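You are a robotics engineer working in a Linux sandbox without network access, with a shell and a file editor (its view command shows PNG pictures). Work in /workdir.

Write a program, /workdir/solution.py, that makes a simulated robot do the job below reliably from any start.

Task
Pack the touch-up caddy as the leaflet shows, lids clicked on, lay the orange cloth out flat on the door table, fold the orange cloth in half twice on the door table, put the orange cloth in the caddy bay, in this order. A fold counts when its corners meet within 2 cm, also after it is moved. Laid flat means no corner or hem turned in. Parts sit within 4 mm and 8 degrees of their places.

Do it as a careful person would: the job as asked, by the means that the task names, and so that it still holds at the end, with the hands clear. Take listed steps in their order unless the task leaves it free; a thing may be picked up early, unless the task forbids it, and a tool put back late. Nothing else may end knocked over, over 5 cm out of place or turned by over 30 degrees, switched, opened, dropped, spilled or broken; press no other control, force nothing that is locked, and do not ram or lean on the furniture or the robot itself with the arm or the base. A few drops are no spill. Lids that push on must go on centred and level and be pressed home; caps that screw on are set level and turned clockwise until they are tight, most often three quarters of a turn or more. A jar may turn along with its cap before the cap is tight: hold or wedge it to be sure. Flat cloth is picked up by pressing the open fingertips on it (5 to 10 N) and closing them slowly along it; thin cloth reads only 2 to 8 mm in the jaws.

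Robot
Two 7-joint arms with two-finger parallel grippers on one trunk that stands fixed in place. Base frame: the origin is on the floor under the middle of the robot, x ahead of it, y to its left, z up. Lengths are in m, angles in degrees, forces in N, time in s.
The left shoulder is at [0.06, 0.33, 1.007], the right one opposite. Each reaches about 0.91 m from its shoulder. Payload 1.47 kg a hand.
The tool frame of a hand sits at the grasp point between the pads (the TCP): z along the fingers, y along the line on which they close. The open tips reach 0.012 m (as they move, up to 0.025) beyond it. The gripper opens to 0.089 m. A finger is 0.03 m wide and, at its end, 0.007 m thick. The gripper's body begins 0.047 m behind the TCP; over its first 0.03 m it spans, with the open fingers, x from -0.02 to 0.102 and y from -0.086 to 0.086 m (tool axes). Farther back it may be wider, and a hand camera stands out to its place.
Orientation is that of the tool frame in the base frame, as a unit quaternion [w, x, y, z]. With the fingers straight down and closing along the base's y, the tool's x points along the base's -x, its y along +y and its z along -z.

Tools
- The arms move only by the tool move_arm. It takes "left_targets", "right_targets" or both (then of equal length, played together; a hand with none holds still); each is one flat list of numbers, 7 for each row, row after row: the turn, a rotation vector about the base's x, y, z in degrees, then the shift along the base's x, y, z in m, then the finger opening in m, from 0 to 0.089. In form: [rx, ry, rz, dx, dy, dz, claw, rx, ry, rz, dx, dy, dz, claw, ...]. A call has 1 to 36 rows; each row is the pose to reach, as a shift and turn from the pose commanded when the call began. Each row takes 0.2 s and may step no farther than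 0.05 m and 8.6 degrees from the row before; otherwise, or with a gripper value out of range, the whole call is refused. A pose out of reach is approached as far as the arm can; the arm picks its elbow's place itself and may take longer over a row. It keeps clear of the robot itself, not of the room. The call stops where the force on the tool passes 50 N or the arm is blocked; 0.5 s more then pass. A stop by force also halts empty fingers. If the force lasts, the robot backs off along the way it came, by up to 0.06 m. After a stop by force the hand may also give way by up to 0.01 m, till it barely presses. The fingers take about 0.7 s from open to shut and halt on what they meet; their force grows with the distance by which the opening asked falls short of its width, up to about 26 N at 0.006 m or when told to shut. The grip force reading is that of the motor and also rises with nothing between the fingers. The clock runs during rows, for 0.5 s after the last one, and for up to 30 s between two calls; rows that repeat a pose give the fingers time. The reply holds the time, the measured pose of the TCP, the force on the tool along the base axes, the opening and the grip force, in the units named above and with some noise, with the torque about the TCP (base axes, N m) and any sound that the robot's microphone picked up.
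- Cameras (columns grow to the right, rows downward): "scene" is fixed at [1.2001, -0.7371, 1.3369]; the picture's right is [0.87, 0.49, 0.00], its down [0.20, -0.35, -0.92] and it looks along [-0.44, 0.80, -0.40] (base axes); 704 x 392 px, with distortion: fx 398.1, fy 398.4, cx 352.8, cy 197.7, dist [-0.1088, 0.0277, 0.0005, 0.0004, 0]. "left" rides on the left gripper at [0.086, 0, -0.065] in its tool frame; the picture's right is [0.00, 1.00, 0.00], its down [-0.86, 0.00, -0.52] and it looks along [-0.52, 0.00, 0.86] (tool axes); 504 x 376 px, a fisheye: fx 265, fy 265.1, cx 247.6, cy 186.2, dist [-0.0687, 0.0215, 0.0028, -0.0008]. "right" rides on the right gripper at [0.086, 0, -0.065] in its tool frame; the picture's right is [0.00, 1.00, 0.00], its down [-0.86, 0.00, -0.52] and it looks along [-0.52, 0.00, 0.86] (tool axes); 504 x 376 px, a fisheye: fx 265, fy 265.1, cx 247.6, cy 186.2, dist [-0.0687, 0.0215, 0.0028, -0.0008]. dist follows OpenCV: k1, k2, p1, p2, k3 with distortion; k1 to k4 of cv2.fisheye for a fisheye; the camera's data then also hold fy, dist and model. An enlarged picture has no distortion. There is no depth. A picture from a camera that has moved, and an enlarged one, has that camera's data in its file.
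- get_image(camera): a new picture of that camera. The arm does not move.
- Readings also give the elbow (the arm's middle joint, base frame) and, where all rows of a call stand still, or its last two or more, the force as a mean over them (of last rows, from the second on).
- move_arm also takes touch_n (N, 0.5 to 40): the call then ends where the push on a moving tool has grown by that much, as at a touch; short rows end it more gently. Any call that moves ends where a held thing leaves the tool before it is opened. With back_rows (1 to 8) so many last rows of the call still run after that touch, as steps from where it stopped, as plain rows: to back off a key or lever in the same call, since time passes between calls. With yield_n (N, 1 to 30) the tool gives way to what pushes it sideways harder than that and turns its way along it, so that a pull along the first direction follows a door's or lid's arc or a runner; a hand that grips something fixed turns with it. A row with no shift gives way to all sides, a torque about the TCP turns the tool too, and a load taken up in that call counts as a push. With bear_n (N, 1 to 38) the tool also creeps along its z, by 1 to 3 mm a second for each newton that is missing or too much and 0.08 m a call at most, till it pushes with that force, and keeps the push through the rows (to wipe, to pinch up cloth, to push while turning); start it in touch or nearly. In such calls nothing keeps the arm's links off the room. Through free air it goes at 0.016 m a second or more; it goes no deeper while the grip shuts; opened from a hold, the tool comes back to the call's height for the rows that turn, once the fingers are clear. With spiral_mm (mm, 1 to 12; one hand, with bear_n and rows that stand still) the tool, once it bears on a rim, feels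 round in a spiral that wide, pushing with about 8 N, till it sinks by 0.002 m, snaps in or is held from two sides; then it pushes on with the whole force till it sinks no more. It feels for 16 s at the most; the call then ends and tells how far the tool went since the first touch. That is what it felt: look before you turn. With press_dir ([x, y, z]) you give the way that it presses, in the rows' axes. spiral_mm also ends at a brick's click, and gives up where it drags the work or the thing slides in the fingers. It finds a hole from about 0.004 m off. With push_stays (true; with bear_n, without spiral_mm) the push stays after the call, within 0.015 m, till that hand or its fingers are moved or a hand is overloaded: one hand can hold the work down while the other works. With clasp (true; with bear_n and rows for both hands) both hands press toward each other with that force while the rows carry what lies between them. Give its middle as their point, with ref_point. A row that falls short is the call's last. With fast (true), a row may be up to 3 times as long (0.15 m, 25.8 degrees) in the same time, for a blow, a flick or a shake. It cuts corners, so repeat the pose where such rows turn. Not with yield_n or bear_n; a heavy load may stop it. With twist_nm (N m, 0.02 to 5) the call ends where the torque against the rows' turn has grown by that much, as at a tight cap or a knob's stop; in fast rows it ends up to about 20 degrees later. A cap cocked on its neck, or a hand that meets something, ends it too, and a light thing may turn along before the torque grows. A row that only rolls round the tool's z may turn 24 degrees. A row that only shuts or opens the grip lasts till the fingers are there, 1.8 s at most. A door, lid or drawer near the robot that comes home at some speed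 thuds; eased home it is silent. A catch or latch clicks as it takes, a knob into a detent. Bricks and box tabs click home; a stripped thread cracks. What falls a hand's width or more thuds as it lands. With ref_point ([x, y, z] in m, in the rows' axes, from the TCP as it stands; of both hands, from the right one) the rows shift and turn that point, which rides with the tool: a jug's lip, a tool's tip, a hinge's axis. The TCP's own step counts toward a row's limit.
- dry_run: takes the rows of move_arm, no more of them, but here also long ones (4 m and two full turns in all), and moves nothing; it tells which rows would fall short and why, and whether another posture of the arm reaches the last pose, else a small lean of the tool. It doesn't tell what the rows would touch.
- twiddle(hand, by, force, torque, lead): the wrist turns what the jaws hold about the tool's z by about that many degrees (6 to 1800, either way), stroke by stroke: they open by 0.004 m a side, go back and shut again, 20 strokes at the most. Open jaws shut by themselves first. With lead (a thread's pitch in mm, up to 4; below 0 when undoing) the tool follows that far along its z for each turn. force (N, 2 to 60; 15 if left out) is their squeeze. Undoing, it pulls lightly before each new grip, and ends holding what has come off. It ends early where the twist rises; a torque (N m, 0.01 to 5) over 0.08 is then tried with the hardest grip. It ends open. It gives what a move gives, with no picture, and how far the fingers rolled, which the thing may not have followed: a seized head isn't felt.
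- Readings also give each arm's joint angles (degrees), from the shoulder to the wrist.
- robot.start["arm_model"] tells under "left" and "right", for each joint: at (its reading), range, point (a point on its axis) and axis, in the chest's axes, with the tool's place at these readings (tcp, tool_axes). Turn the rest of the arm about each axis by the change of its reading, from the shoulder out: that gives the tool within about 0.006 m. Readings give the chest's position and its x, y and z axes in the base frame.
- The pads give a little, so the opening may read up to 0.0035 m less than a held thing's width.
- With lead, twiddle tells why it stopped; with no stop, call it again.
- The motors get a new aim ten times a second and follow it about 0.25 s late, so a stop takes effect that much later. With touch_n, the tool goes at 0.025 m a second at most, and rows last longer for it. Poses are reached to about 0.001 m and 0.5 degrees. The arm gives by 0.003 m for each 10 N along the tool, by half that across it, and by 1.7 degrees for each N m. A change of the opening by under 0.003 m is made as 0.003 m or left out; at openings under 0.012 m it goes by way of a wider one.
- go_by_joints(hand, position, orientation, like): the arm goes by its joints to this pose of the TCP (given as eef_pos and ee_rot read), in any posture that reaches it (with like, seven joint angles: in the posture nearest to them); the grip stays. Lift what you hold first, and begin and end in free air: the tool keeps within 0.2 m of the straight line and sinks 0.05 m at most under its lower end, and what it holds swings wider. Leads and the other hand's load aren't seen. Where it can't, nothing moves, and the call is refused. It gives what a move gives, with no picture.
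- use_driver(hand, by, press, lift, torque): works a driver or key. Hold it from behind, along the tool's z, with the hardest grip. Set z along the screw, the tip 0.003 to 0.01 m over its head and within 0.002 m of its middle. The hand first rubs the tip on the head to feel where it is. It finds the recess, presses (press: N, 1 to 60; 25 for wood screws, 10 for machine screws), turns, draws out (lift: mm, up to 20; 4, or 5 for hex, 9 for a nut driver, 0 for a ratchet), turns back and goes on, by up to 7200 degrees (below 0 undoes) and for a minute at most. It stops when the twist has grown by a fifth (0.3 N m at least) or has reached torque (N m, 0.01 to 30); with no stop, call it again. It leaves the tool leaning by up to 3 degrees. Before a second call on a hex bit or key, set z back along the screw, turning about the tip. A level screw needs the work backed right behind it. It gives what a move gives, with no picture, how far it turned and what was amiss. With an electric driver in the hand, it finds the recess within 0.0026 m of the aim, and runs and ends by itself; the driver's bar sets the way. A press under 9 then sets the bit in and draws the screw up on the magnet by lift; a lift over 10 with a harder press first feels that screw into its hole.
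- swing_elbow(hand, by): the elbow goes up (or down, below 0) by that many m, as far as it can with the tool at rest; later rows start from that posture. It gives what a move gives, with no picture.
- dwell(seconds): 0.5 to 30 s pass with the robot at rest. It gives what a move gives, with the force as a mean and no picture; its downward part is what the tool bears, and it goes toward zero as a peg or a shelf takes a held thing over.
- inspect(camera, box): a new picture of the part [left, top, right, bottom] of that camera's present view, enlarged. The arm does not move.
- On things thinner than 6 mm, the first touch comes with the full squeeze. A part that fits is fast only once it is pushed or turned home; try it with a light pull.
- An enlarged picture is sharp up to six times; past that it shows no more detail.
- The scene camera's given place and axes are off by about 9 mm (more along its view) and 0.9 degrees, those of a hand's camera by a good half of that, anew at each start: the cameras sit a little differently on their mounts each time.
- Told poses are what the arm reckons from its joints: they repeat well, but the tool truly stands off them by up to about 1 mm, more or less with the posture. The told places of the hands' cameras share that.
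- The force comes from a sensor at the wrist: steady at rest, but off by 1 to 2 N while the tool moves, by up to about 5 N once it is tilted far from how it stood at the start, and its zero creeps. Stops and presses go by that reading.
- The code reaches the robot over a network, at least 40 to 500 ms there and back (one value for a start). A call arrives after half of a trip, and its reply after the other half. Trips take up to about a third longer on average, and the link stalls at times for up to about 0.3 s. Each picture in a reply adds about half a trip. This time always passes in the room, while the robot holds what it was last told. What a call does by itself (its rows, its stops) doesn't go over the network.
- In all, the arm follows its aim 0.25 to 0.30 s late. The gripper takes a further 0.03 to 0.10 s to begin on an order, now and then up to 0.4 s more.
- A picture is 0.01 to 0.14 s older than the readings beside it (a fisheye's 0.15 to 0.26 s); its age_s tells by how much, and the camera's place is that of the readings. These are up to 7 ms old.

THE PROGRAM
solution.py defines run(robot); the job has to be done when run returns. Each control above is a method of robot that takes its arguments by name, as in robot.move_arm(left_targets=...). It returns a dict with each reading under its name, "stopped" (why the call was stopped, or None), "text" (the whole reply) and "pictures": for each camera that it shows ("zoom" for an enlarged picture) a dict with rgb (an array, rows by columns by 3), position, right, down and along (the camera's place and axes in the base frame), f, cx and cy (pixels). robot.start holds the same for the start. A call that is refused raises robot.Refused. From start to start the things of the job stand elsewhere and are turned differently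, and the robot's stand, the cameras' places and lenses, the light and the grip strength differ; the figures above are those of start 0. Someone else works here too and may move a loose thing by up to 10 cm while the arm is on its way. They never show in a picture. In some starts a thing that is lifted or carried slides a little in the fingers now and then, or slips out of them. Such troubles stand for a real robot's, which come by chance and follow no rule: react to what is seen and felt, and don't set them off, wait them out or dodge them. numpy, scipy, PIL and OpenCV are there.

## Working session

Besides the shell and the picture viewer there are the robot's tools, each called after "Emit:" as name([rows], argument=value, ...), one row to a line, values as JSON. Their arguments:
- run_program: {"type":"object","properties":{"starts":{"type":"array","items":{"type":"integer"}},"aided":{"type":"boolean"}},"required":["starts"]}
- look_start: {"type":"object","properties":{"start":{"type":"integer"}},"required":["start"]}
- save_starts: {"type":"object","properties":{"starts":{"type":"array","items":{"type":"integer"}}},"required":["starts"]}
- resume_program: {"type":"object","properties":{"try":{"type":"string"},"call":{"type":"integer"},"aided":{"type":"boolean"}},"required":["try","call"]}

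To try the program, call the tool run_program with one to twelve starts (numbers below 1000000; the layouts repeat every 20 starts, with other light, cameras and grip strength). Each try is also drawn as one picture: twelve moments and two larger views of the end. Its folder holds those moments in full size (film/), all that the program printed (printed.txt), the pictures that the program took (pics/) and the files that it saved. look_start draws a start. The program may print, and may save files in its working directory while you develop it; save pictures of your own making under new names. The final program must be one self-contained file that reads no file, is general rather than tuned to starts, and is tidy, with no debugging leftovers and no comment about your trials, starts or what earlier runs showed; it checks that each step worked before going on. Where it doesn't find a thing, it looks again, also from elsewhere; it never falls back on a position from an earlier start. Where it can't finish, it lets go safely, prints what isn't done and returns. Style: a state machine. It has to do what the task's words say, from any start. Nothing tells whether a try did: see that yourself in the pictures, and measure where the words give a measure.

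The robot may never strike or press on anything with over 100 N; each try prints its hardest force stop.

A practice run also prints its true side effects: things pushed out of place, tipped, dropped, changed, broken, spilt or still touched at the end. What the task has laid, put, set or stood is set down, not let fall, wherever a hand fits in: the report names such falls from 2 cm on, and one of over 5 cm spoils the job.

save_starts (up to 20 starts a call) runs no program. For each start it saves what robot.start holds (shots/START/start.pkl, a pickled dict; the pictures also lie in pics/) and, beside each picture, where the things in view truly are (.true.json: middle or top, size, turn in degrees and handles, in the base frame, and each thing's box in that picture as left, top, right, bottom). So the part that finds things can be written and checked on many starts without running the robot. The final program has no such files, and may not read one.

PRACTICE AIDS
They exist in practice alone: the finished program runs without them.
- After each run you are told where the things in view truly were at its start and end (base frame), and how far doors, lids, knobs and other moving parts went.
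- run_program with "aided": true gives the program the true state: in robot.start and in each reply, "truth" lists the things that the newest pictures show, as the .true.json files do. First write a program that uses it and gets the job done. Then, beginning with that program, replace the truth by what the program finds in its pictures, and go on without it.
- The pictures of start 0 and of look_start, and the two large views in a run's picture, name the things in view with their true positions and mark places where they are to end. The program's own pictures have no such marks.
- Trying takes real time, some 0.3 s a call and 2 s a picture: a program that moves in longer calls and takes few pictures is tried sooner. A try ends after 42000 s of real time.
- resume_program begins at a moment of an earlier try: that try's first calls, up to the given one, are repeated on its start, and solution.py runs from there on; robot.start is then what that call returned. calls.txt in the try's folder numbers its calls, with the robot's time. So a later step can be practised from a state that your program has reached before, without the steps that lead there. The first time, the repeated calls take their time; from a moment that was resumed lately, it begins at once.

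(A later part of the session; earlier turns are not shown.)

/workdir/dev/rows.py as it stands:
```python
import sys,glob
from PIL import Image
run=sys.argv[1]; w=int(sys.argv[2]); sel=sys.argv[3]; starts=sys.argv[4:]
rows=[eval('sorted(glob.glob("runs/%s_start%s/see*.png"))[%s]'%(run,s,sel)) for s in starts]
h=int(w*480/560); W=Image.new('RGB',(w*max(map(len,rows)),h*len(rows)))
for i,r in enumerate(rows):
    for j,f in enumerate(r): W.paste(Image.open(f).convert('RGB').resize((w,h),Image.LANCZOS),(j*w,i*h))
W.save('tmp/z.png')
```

View /workdir/tmp/z.png

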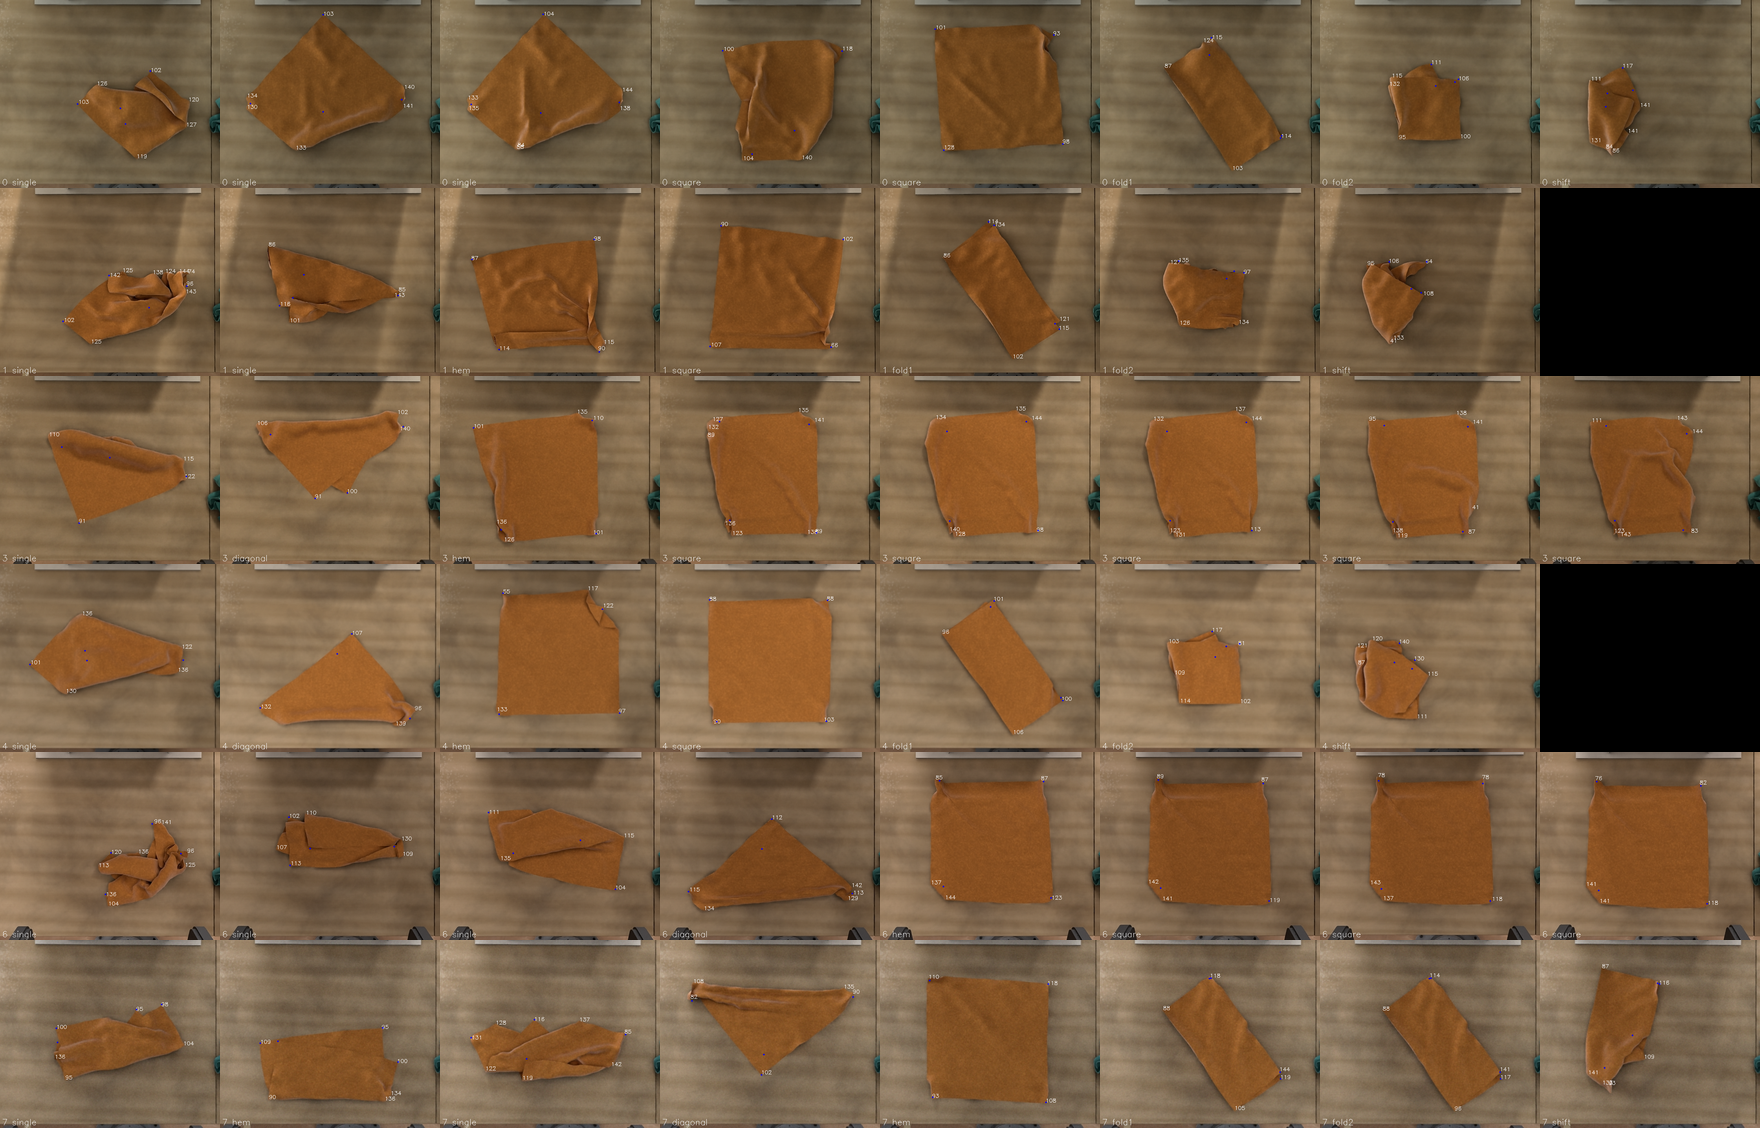

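```bash
cd /workdir
for s in 0 1 4 7 8 9 11 13; do echo "== $s"; tac runs/013_start$s/log.txt | sed '/SEE [0-9]* \(square\|hem\)/q' | tac | sed 's/\[\[0\.[0-9]*, -\?0\.[0-9]*, 0\.[89].*\]\])//' | cut -c1-210; done
```

```text
== 0
SEE 5 square t 211.3 area 0.98 (0.95,  d [310. 437. 302. 303. 406. 278.]
  gaps [ 8.282  7.458 19.38   4.996] [0.313 0.316 0.306 0.294]
  pinch None [([0.61, 0.226], 93, 0), ([0.627, -0.054], 93, 0)] F [5.  3.9] [4.5 3.4] [[0.1, 0.3, 2.2], [0.7, 0.4, 2.2]] w [0.002, 0.002]
  up None 0.002 0.002 [-0.3 -0.2  0.1] [ 0.3  0.2 -0.5]
   fold1 None 0.002 0.002 [ 0.1 -0.3  0. ] [ 0.   0.2 -0.3]
SEE 6 fold1 t 247.2 area 0.50 (0.49,  d [ 45. 307. 310. 277. 279.   7.]
  pinch None [([0.541, 0.124], 124, 0), ([0.614, 0.016], -56, 0)] F [7.3 4.9] [4.4 3.3] [[0.6, -0.5, 2.2], [-0.4, 0.2, 2.8]] w [0.0048, 0.002]
  up None 0.0048 0.002 [-0.1 -0.5  0. ] [ 0.1  0.8 -0.4]
   fold2 None 0.0048 0.002 [-0.1 -1.   0.4] [ 0.8 -0.2 -0.2]
SEE 7 fold2 t 276.5 area 0.29 (0.29,  d [79. 60. 11. 57. 76. 50.]
  pinch None [([0.495, 0.106], 8, 0)] F [12.7] [11.1] [[1.7, -0.3, 2.4]] w [0.002]
  shift 0 0.002
SEE 8 shift t 297.6 area 0.21 (0.21,  d [ 76.  68.  37.  63. 107.  80.]
== 1
SEE 4 square t 161.5 area 0.95 (0.91,  d [313. 418. 309. 278. 436. 308.]
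  gaps [0.    7.325 4.093 2.57 ] [0.292 0.281 0.318 0.317]
  pinch None [([0.59, 0.241], 86, 0), ([0.569, -0.038], 86, 0)] F [4.5 4.3] [4.2 3.7] [[0.7, -0.5, 1.9], [0.9, -0.2, 2.2]] w [0.002, 0.002]
  up None 0.002 0.002 [0.2 0.  0.3] [ 0.  -0.3  0.1]
   fold1 None 0.002 0.002 [-0.1 -0.1  0.2] [ 0.  -0.4  0.2]
SEE 5 fold1 t 194.0 area 0.50 (0.5,  d [312. 295.  17.  17. 327. 310.]
  pinch None [([0.542, 0.132], 127, 0), ([0.614, 0.035], -53, 0)] F [11.8  9.1] [9.  8.8] [[2.0, -1.8, 1.8], [0.7, -0.0, 2.5]] w [0.002, 0.0016]
  up None 0.002 0.0016 [-0.2 -0.2  0.2] [-0.2 -0.5  0.1]
   fold2 None 0.002 0.0016 [0.1 0.  1. ] [-0.1 -0.2  0.6]
SEE 6 fold2 t 217.8 area 0.29 (0.28,  d [ 26.  47. 169.  27. 143. 130.]
  pinch None [([0.492, 0.118], 10, 0)] F [10.8] [8.5] [[1.8, -1.0, 1.9]] w [0.002]
  shift 0 0.002
SEE 7 shift t 237.1 area 0.21 (0.22,  d [ 27.  79. 113.  78.  88.  95.]
== 4
SEE 4 square t 157.1 area 0.99 (0.97,  d [312. 429. 300. 279. 419. 309.]
  gaps [10.196 10.468 14.061  2.33 ] [0.307 0.304 0.316 0.315]
  pinch None [([0.589, 0.263], 92, 0), ([0.597, -0.021], 92, 0)] F [5.  3.8] [3.4 3.4] [[0.9, 0.3, 1.9], [0.3, 0.3, 2.2]] w [0.002, 0.002]
  up None 0.002 0.002 [0.5 0.2 0. ] [-0.1  0.5  0.3]
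   fold1 None 0.002 0.002 [ 0.7 -0.5  0.1] [0.2 0.5 0.7]
SEE 5 fold1 t 180.3 area 0.51 (0.5,  d [ 18. 309. 300. 302. 293.   9.]
  pinch None [([0.54, 0.138], 126, 0), ([0.617, 0.032], -54, 0)] F [6.2 4.6] [5.4 3.9] [[1.2, 0.3, 2.2], [0.3, 0.2, 2.6]] w [0.0036, 0.002]
  up None 0.0036 0.002 [ 0.7 -0.5  0.3] [-0.1  1.4  0.2]
   fold2 None 0.0036 0.002 [0.6 0.3 0.3] [0.2 0.7 0.3]
SEE 6 fold2 t 209.4 area 0.29 (0.29,  d [77. 71. 35. 66. 52. 39.]
  pinch None [([0.497, 0.117], 99, 0)] F [7.7] [10.] [[2.4, -0.3, 1.5]] w [0.0085]
  shift 1 0.002
SEE 7 shift t 231.6 area 0.28 (0.27,  d [72. 49. 24. 51. 58. 53.]
== 7
SEE 5 hem t 174.7 area 0.98 (0.94,  d [298. 429. 302. 288. 412. 302.]
  gaps [ 2.535  4.496  9.444 11.393] [0.304 0.305 0.309 0.309]
  pinch None [([0.594, 0.267], 87, 0), ([0.577, -0.011], 87, 0)] F [4.6 5.2] [3.4 4.4] [[0.6, 0.2, 2.3], [-0.5, 0.8, 2.1]] w [0.0022, 0.0032]
  up None 0.0022 0.0022 [ 1.2 -0.1 -0.1] [ 0.6  0.3 -0.4]
   fold1 None 0.0022 0.0022 [0.5 0.2 0.3] [ 0.6 -0.4  0.2]
SEE 6 fold1 t 215.7 area 0.50 (0.5,  d [ 12. 313. 299. 311. 298.  16.]
  pinch None [([0.541, 0.136], 126, 0), ([0.615, 0.035], -54, 0)] F [-0.2  0.2] [-0.2  0.1] [[-1.9, 0.0, 26.7], [-10.1, -18.3, 59.1]] w [0.0, 0.0]
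SEE 7 fold2 t 232.0 area 0.50 (0.5,  d [ 12. 313. 299. 311. 298.  16.]
  pinch None [([0.454, 0.002], 34, 0)] F [10.4] [8.1] [[1.0, -1.2, 2.6]] w [0.0022]
  shift 0 0.0022
SEE 8 shift t 252.3 area 0.40 (0.39,  d [ 13. 147. 255. 147. 256. 110.]
== 8
SEE 7 square t 194.0 area 0.98 (0.96,  d [298. 437. 310. 297. 422. 309.]
  gaps [5.245 1.007 3.408 5.713] [0.313 0.303 0.299 0.312]
  pinch None [([0.606, 0.25], 89, 0), ([0.603, -0.029], 89, 0)] F [4.5 4.6] [4.2 4. ] [[0.8, -0.4, 2.2], [0.2, 0.2, 2.3]] w [0.002, 0.0045]
  up None 0.002 0.0017 [-0.1  0.1 -0.3] [ 0.1 -0.1 -0.1]
   fold1 None 0.002 0.0017 [ 0.   0.4 -0.5] [ 1.5 -0.1  0.8]
SEE 8 fold1 t 224.3 area 0.51 (0.51,  d [ 12. 298. 280. 307. 288.  85.]
  pinch None [([0.543, 0.121], 128, 0), ([0.624, 0.018], -52, 0)] F [7.3 5.5] [5.5 4.8] [[1.3, -0.3, 2.0], [0.8, 0.2, 2.5]] w [0.0081, 0.002]
  up stopped in row 4 (left hand): the held thing left the tool; the commanded pose is now the measured one 0.0 0.002 [-0.1  0.   0.3] [ 0.4 -0.3 -0.3]
   fold2 None 0.0 0.002 [0.1 0.  0. ] [ 0.4 -0.4  0.4]
SEE 9 fold2 t 249.8 area 0.22 (0.22,  d [ 7. 38. 29. 36. 30. 17.]
  pinch None [([0.51, 0.096], 82, 0)] F [11.5] [15.1] [[2.1, -0.5, 1.5]] w [0.0064]
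  shift 1 0.002
SEE 10 shift t 274.8 area 0.25 (0.24,  d [70. 71. 66. 12. 87. 83.]
== 9
SEE 5 hem t 179.5 area 0.98 (0.95,  d [294. 442. 304. 308. 415. 306.]
  gaps [0.853 0.    8.746 6.412] [0.308 0.301 0.3   0.314]
  pinch None [([0.606, 0.172], 87, 0), ([0.593, -0.105], 87, 0)] F [6.  5.4] [4.4 3. ] [[0.8, 0.3, 2.6], [0.7, 0.1, 1.7]] w [0.0048, 0.0021]
  up None 0.0021 0.0021 [-0.2  0.5  0. ] [ 0.1 -0.2  0.1]
   fold1 None 0.0021 0.0021 [-0.1  0.1  0.2] [ 0.2  0.2 -0.1]
SEE 6 fold1 t 211.8 area 0.51 (0.51,  d [311. 326.  16.  16. 295. 310.]
  pinch None [([0.545, 0.042], 125, 0), ([0.621, -0.065], -55, 0)] F [ 9.3 10.8] [7.9 9.3] [[1.2, -0.5, 2.7], [1.3, 0.5, 2.0]] w [0.006, 0.0084]
  up stopped in row 4 (right hand): the held thing left the tool; the commanded pose is now the measured one 0.0021 0.0 [ 0.1  0.2 -0.1] [ 0.1 -0.3  0.4]
   fold2 None 0.0021 0.0 [0.6 0.4 3.4] [ 0.3 -0.1 -0.3]
SEE 7 fold2 t 238.5 area 0.20 (0.21,  d [136. 151.   5.  27. 130. 146.]
  pinch None [([0.526, 0.026], 108, 0)] F [10.3] [12.3] [[3.2, 0.4, 3.6]] w [0.006]
  shift 1 0.0021
SEE 8 shift t 264.6 area 0.22 (0.22,  d [ 23.  90.  48. 113.  29. 134.]
== 11
SEE 5 square t 184.6 area 0.98 (0.95,  d [307. 433. 288. 293. 413. 309.]
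  gaps [ 6.03   2.159  9.41  11.953] [0.318 0.308 0.299 0.309]
  pinch None [([0.593, 0.192], 85, 0), ([0.569, -0.09], 85, 0)] F [3.9 4.3] [3.6 2.7] [[1.3, -0.4, 2.2], [0.8, 0.4, 1.7]] w [0.0022, 0.0019]
  up None 0.0019 0.0019 [-1.3 -1.2 -0.1] [ 0.7  0.7 -0.5]
   fold1 None 0.0019 0.0019 [-1.  -1.4  0. ] [ 0.3  0.2 -0.9]
SEE 6 fold1 t 212.4 area 0.50 (0.49,  d [ 26. 305. 290. 286. 270.  19.]
  pinch None [([0.54, 0.035], 125, 0), ([0.613, -0.07], -55, 0)] F [15.5 14.3] [13.7 13.7] [[2.2, -2.1, 2.0], [2.1, 1.2, 2.0]] w [0.0059, 0.007]
  up None 0.0022 0.0033 [-0.4 -1.7 -0.3] [ 0.   1.2 -0.8]
   fold2 None 0.003 0.0033 [-0.9 -0.8  0.9] [0.8 0.1 1.5]
SEE 7 fold2 t 240.7 area 0.26 (0.26,  d [34. 18. 50. 44. 65. 36.]
  pinch None [([0.499, 0.013], -3, 0)] F [10.7] [11.] [[1.0, -0.8, 2.7]] w [0.0089]
  shift 0 0.0033
SEE 8 shift t 259.9 area 0.20 (0.21,  d [59. 49. 35. 28. 63. 38.]
== 13
SEE 3 square t 141.9 area 1.00 (0.96,  d [260. 424. 306. 302. 410. 313.]
  gaps [ 8.405  3.248 18.383 10.907] [0.315 0.309 0.31  0.312]
  pinch None [([0.601, 0.276], 94, 0), ([0.622, -0.007], 94, 0)] F [4.7 4.6] [3.2 3.3] [[0.8, -0.2, 2.1], [0.7, 0.7, 2.4]] w [0.0035, 0.0019]
  up None 0.0019 0.0019 [ 0.3  0.  -0.8] [0.  0.1 0. ]
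   fold1 None 0.0019 0.0019 [ 0.3 -0.3 -0.8] [ 0.   0.1 -0.2]
SEE 4 fold1 t 176.7 area 0.52 (0.51,  d [300. 314.   4.  14. 300. 314.]
  pinch None [([0.539, 0.13], 126, 0), ([0.618, 0.023], -54, 0)] F [5.1 4.4] [2.6 3.9] [[0.7, 0.0, 2.4], [0.6, 0.1, 2.6]] w [0.0019, 0.0019]
  up None 0.0019 0.0019 [ 0.4 -0.2 -0.6] [ 0.  -0.1 -0.1]
   fold2 None 0.0019 0.0019 [ 0.6 -0.1 -0.3] [0.  0.2 0. ]
SEE 5 fold2 t 206.2 area 0.30 (0.29,  d [ 28.  30. 141.  30. 132. 111.]
  pinch None [([0.498, 0.105], 11, 0)] F [9.9] [8.9] [[1.3, -0.9, 2.3]] w [0.0024]
  shift 0 0.0024
SEE 6 shift t 227.8 area 0.22 (0.24,  d [ 11. 124. 112. 129. 115.  60.]
```

```bash
cd /workdir; python3 dev/rows.py 013 450 -4: 0 4 8 11
```

```text
(no output)
```

View /workdir/tmp/z.png

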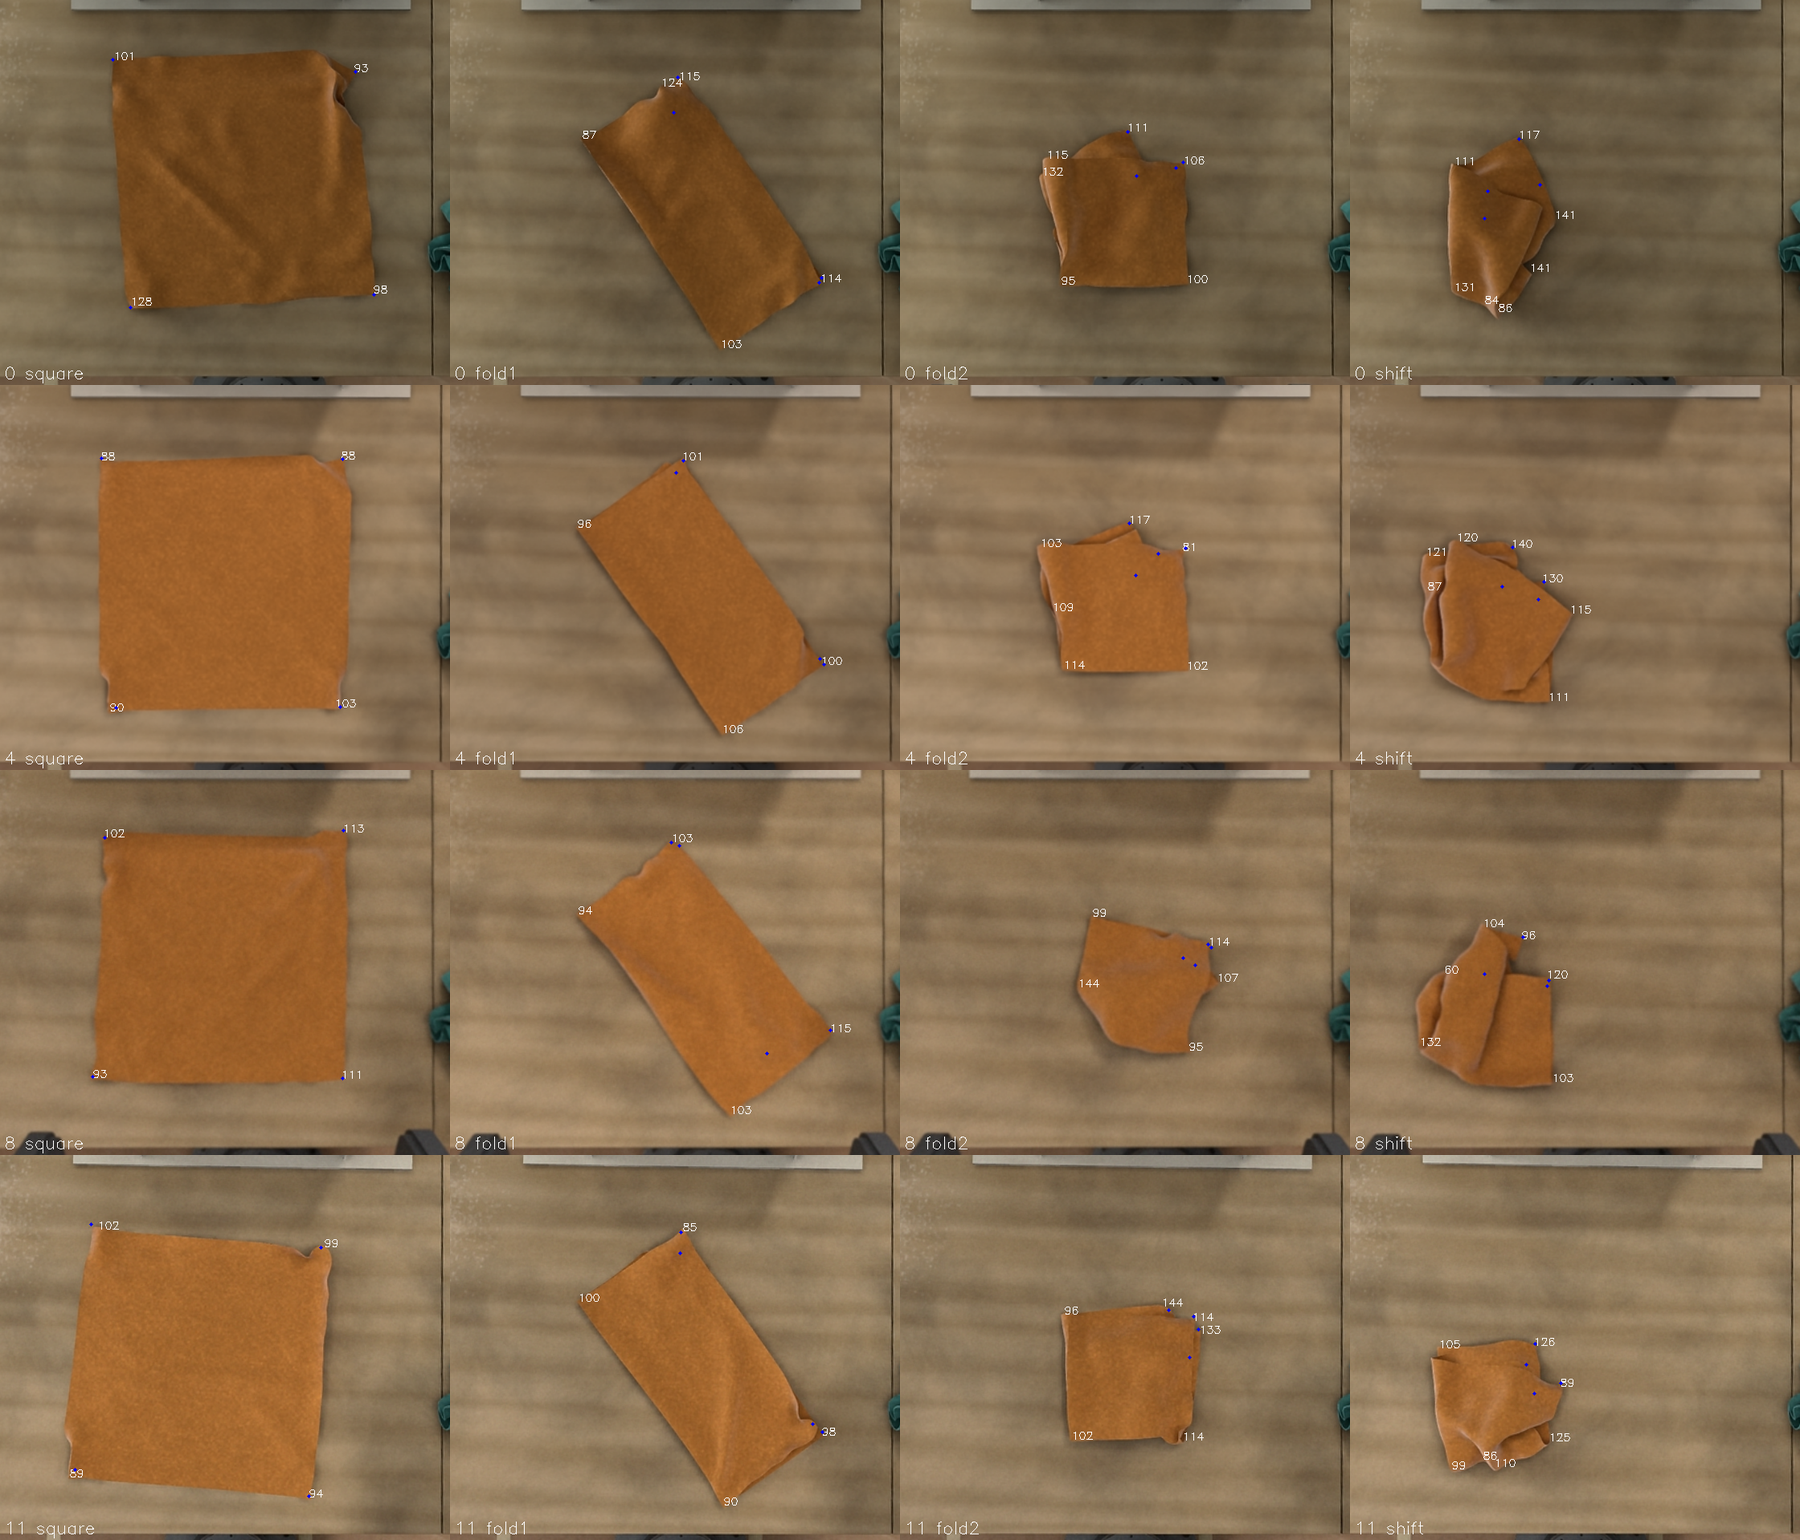

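```bash
cd /workdir; ls dev runs | head -150; nproc; free -g
```

```text
dev:
base.py
cloth.py
dbg.py
e1.py
e2.py
e3.py
e4.py
e5.py
e6.py
e7.py
e8.py
e9.py
job_pack.py
kin.py
motion.py
pack.py
rows.py
sheet.py
util.py
vis.py

runs:
003_start4
004_start3
005_start3
006_start3
007_start0
007_start10
007_start17
007_start4
008_start0
008_start10
008_start13
008_start14
008_start17
008_start19
008_start3
008_start4
009_start3
010_start11
010_start17
010_start3
010_start8
011_start16
011_start3
011_start4
011_start8
012_start0
012_start10
012_start11
012_start13
012_start14
012_start16
012_start17
012_start18
012_start2
012_start3
012_start5
012_start8
013_start0
013_start1
013_start11
013_start13
013_start16
013_start18
013_start3
013_start4
013_start6
013_start7
013_start8
013_start9
2
               total        used        free      shared  buff/cache   available
Mem:               3           0           3           0           0           3
Swap:              0           0           0
```

```bash
cd /workdir; cat dev/motion.py dev/cloth.py dev/dbg.py
```

```text
from dataclasses import dataclass
from itertools import combinations, permutations, product

import cv2
import numpy as np
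from scipy.ndimage import gaussian_filter1d
from scipy.optimize import least_squares
from scipy.spatial.transform import Rotation as Rot

TABLE = 0.88
UP = np.array([0.0, 0.0, 1.0])
WIDE = 0.089
HALF_FINGER = 0.014
CAMERA_PLACE = np.array([0.086, 0.0, -0.065])
CAMERA_AXES = np.array([[0.0, 1.0, 0.0], [-0.857, 0.0, -0.515], [-0.515, 0.0, 0.857]]).T

def at(xy, z):
    xy = np.asarray(xy, float)[..., :2]
    return np.concatenate([xy, np.broadcast_to(z, xy.shape[:-1])[..., None]], -1)

def along(angle):
    return np.stack([np.cos(np.radians(angle)), np.sin(np.radians(angle))], -1)

def turned(xy, angle):
    return np.asarray(xy, float) @ np.array([along(angle), along(angle + 90)])

def unit(v):
    v = np.asarray(v, float)
    return v / np.maximum(np.linalg.norm(v, axis=-1, keepdims=True), 1e-9)

def heading(v): return float(np.degrees(np.arctan2(v[1], v[0])))

def wrap(angle, period=360.0): return (angle + period / 2) % period - period / 2

def tool(yaw, tilt=0.0):
    return Rot.from_euler('ZY', [yaw, -tilt], degrees=True).as_matrix() @ np.diag([1.0, -1.0, -1.0])

def tip_length(width): return 0.025 - 2.2 * (width - 0.012) ** 2

class Trouble(Exception):
    pass

class Arm:
    def __init__(self, side):
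        self.side = side
        self.shoulder = np.array([0.06, 0.33 if side == 'left' else -0.33, 1.007])
        self.claw = WIDE
    def read(self, reply):
        self.p = np.array(reply[self.side + '_eef_pos'])
        w, x, y, z = reply[self.side + '_ee_rot']
        self.R = Rot.from_quat([x, y, z, w]).as_matrix()
        self.width = reply[self.side + '_width']
        self.force = np.array(reply[self.side + '_contact_force'])
        self.joints = reply[self.side + '_joint angles']
    def reaches(self, p, R):
        d = p - 0.247 * R[:, 2] - self.shoulder
        ahead = d @ R[:, 2]
        return np.hypot(ahead, np.sqrt(d @ d - ahead ** 2) - 0.076) < 0.63
    @staticmethod
    def tip_pose(xy, height, yaw, tilt, width):
        R = tool(yaw, tilt)
        return at(xy, TABLE + height + HALF_FINGER * abs(R[2, 0])) - tip_length(width) * R[:, 2], R
    def lean(self, xy, height, yaw, least=0.0):
        """The least tilt with which the fingertips reach that spot, that high over the table; 90 if there is none."""
        return next((tilt for tilt in np.arange(least, 80, 2.0) if self.reaches(*self.tip_pose(xy, height, yaw, tilt, 0.03))), 90.0)
    def tips_at(self, xy, height, yaw=0.0, tilt=0.0, width=0.0):
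        """Pose with the fingertips that high over the table, leaning as little over `tilt` as the reach allows."""
        lean = self.lean(xy, height, yaw, tilt)
        if lean == 90:
            raise Trouble(f'the {self.side} arm does not reach {np.round(xy[:2], 2)}')
        return self.tip_pose(xy, height, yaw, lean, width)
    def carrying(self, xy, height, yaw, lean=(0.0, 0.0)):
        """Pose with the shut fingertips that high over the table, pointing by `lean` degrees along x and y, and farther out if the reach asks for it."""
        for extra in range(0, 70, 2):
            x, y = lean + extra * unit(xy - self.shoulder[:2])
            R = Rot.from_rotvec([y, -x, 0], degrees=True).as_matrix() @ tool(yaw)
            p = at(xy, TABLE + height) - tip_length(0) * R[:, 2]
            if self.reaches(p, R):
                return p, R
        raise Trouble(f'the {self.side} arm does not reach {np.round(xy, 2)}')

class Rig:
    def __init__(self, robot):
        self.robot = robot
        self.left, self.right = Arm('left'), Arm('right')
        self.read(robot.start)
    def read(self, reply):
        self.left.read(reply); self.right.read(reply); self.reply = reply
        return reply['stopped']
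    def move(self, plans, step=0.045, turn=8.0, still=0, **options):
        """plans: for each arm that moves, equally many goals (position, orientation[, opening]); None keeps a value."""
        tracks = {arm: [(arm.p, arm.R, arm.claw)] for arm in plans}
        for goals in zip(*plans.values()):
            legs = {}
            for arm, goal in zip(plans, goals):
                last = tracks[arm][-1]
                p, R, claw = [a if b is None else b for a, b in zip(last, (*goal, None))]
                legs[arm] = last, np.asarray(p) - last[0], Rot.from_matrix(R @ last[1].T).as_rotvec(), claw - last[2]
            n = int(np.ceil(max(max(np.linalg.norm(d) / step, np.degrees(np.linalg.norm(r)) / turn, 1) for _, d, r, _ in legs.values())))
            for arm, ((p, R, claw), d, r, c) in legs.items():
                tracks[arm] += [(p + d * s, Rot.from_rotvec(r * s).as_matrix() @ R, claw + c * s) for s in np.arange(1, n + 1) / n]
        tracks = {arm: t[1:] + t[-1:] * still for arm, t in tracks.items()}
        for first in range(0, len(tracks[arm]), 36):
            rows = {}
            for arm, track in tracks.items():
                part = track[first:first + 36]
                arm.claw = part[-1][2]
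                rows[arm.side + '_targets'] = [float(v) for p, R, claw in part for v in (
                    *Rot.from_matrix(R @ arm.R.T).as_rotvec(degrees=True), *(p - arm.p), np.clip(claw, 0, WIDE))]
            stopped = self.read(self.robot.move_arm(**rows, **options))
            if stopped: return stopped
    def go(self, arm, *goals, **options): return self.move({arm: goals}, **options)
    def swing(self, arm, p, R, like):
        x, y, z, w = Rot.from_matrix(R).as_quat()
        return self.read(self.robot.go_by_joints(hand=arm.side, position=[float(v) for v in p], orientation=[w, x, y, z], like=like))



# ---------------------------------------------------------------- the cloth as it is seen

SIDE = 0.31


def cross(a, b):
    return a[..., 0] * b[..., 1] - a[..., 1] * b[..., 0]


@dataclass
class Tip:
    index: int          # on the rim
    xy: np.ndarray
    inward: np.ndarray
    angle: float


class Outline:
    """The cloth's silhouette on the table: its rim, anticlockwise in steps of a millimetre, and the tips that stand out of it."""

    def __init__(self, plan, wood):
        tint = tints(cv2.GaussianBlur(plan.rgb, (0, 0), 0.8)) - wood
        self.plan, self.tint = plan, tint
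        orange = plan.seen & (tint[..., 0] > 0.18) & (tint[..., 2] > -1.2) & (plan.grid[..., 0] < 1.0)
        orange = cv2.morphologyEx(orange.astype(np.uint8), cv2.MORPH_CLOSE, np.ones((3, 3), np.uint8))
        contour = max(cv2.findContours(orange, cv2.RETR_EXTERNAL, cv2.CHAIN_APPROX_NONE)[0], key=cv2.contourArea, default=np.zeros((1, 1, 2), np.int32))
        self.mask = cv2.drawContours(np.zeros_like(orange), [contour], 0, 1, -1) > 0
        self.area = self.mask.sum() * plan.cell ** 2
        if self.area < 0.004:
            return
        self.middle = plan.grid[self.mask].mean(0)
        rim = gaussian_filter1d(plan.xy(contour[:, 0]), 1.0, axis=0, mode='wrap')
        rim = rim if cross(rim, np.roll(rim, -1, 0)).sum() > 0 else rim[::-1]
        rim = np.vstack([rim, rim[:1]])
        run = np.r_[0, np.cumsum(np.linalg.norm(np.diff(rim, axis=0), axis=1))]
        self.rim = np.stack([np.interp(np.arange(0, run[-1], 0.001), run, axis) for axis in rim.T], 1)
        self.tips = self.find_tips()

    def find_tips(self):
        def corner(span):
            back, ahead = (unit(np.roll(self.rim, k, 0) - self.rim) for k in (span, -span))
            return np.degrees(np.arctan2(cross(ahead, back), (ahead * back).sum(1))) % 360, unit(ahead + back)

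        (wide, inward), (close, _) = corner(25), corner(8)
        angles, tips = (wide + close) / 2, []
        while angles.min() < 145:
            i = angles.argmin()
            tips.append(Tip(i, self.rim[i], inward[i], angles[i]))
            angles[np.arange(i - 20, i + 21) % len(angles)] = 180
        return tips

    def stretch(self, a, b):
        """The rim from one tip on to another."""
        return np.roll(self.rim, -a.index, 0)[:(b.index - a.index) % len(self.rim) + 1]

    def ends(self):
        """The two points of the rim that lie farthest apart."""
        rim = self.rim[::3]
        apart = np.linalg.norm(rim[:, None] - rim, axis=2)
        return rim[list(np.unravel_index(apart.argmax(), apart.shape))]

    def frame(self):
        """Corners of the four straight sides that fit the rim best, anticlockwise."""
        box = cv2.boxPoints(cv2.minAreaRect(self.rim.astype(np.float32))).astype(float)
        box = box if cross(box[1] - box[0], box[2] - box[1]) > 0 else box[::-1]
        lines = []
        for a, b in zip(box, np.roll(box, -1, 0)):
            run, depth = (self.rim - a) @ (b - a) / ((b - a) @ (b - a)), cross(unit(b - a), self.rim - a)
            side = self.rim[(abs(run - 0.5) < 0.36) & (depth < 0.05)]
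            lines.append(cv2.fitLine((side if len(side) > 30 else np.array([a, b])) * 1e3, cv2.DIST_HUBER, 0, 0.01, 0.01).reshape(2, 2) / 1e3)
        return np.array([p + u * cross(q - p, v) / cross(u, v) for (u, p), (v, q) in zip(np.roll(lines, 1, 0), lines)])

    def nearest(self, spots):
        return self.rim[np.linalg.norm(np.asarray(spots)[:, None] - self.rim, axis=2).argmin(1)]

    def gaps(self):
        """How far the cloth stays from each corner of its frame."""
        corners = self.frame()
        inside = [cv2.pointPolygonTest((self.rim * 1e3).astype(np.float32), tuple(corner * 1e3), True) / 1e3 for corner in corners]
        return np.maximum(-np.array(inside), 0)

import builtins, json
np.set_printoptions(precision=3, suppress=True, linewidth=200)
def print(*a):
    with open('log.txt', 'a') as f: builtins.print(*a, file=f)
def tru(things):
    d = {}
    for t in things or []: d.setdefault(t['name'], t)
    return d
def true_near(things, xy):
    c = [t for t in things or [] if 'centre' in t and 'yaw' in t]
    t = min(c, key=lambda t: np.linalg.norm(np.array(t['centre'][:2]) - xy[:2]), default=None)
    return t and (t['centre'], t['yaw'], t.get('tilt'))
def heard(rig):
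    return [l for l in rig.reply['text'].split('\n') if not l.startswith(('left', 'right', 'time', 'chest'))][:3]
def true_parts(things, off):
    out = []
    for t in things:
        for k in (STICK, LID, JAR, MARKER):
            if t['name'].endswith(k.name):
                out.append(Part(k, t['name'].split()[0], np.array([t['centre'][0] + off[0], t['centre'][1] + off[1], t['yaw'] - 90]), t['foot_top_z'][0])); break
    return out
LAY = {0: (0.491, .071), 1: (0.534, .081), 2: (0.51, .027), 3: (0.47, .07), 4: (0.508, .084), 5: (0.492, .083), 6: (0.498, .08), 7: (0.487, .085), 8: (0.488, .073), 9: (0.537, -.015),
       10: (0.485, .072), 11: (0.538, -.017), 12: (0.543, .023), 13: (0.485, .074), 14: (0.547, .077), 15: (0.478, .086), 16: (0.51, .081), 17: (0.47, .0701), 18: (0.502, .077), 19: (0.517, .083)}
def layout(robot):
    T = tru(robot.start['truth']); c = np.array(T['leaflet']['centre'][:2]); k = min(LAY, key=lambda k: np.linalg.norm(c - LAY[k]))
    if k in (3, 17): k = 3 if T['orange cloth']['centre'][1] > 0.4 else 17
    return k
def begin(robot):
    rig = Rig(robot); L, Rr = rig.left, rig.right; eye = Eye(rig)
    rig.move({L: [([*L.p[:2], 1.25], None)] * 2, Rr: [([0.3, Rr.p[1], 1.22], None), ([0.3, -0.2, 1.25], None)]})
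    rig.swing(Rr, [0.38, -0.25, 1.2], tool(0, 30), [10, -30, 0, 100, 0, 70, 10])
    rig.swing(L, *eye.pose([0.55, 0.6, 1.33], 0, 28), [-30, 0, 0, 80, 15, 60, -35])
    return rig, eye
```

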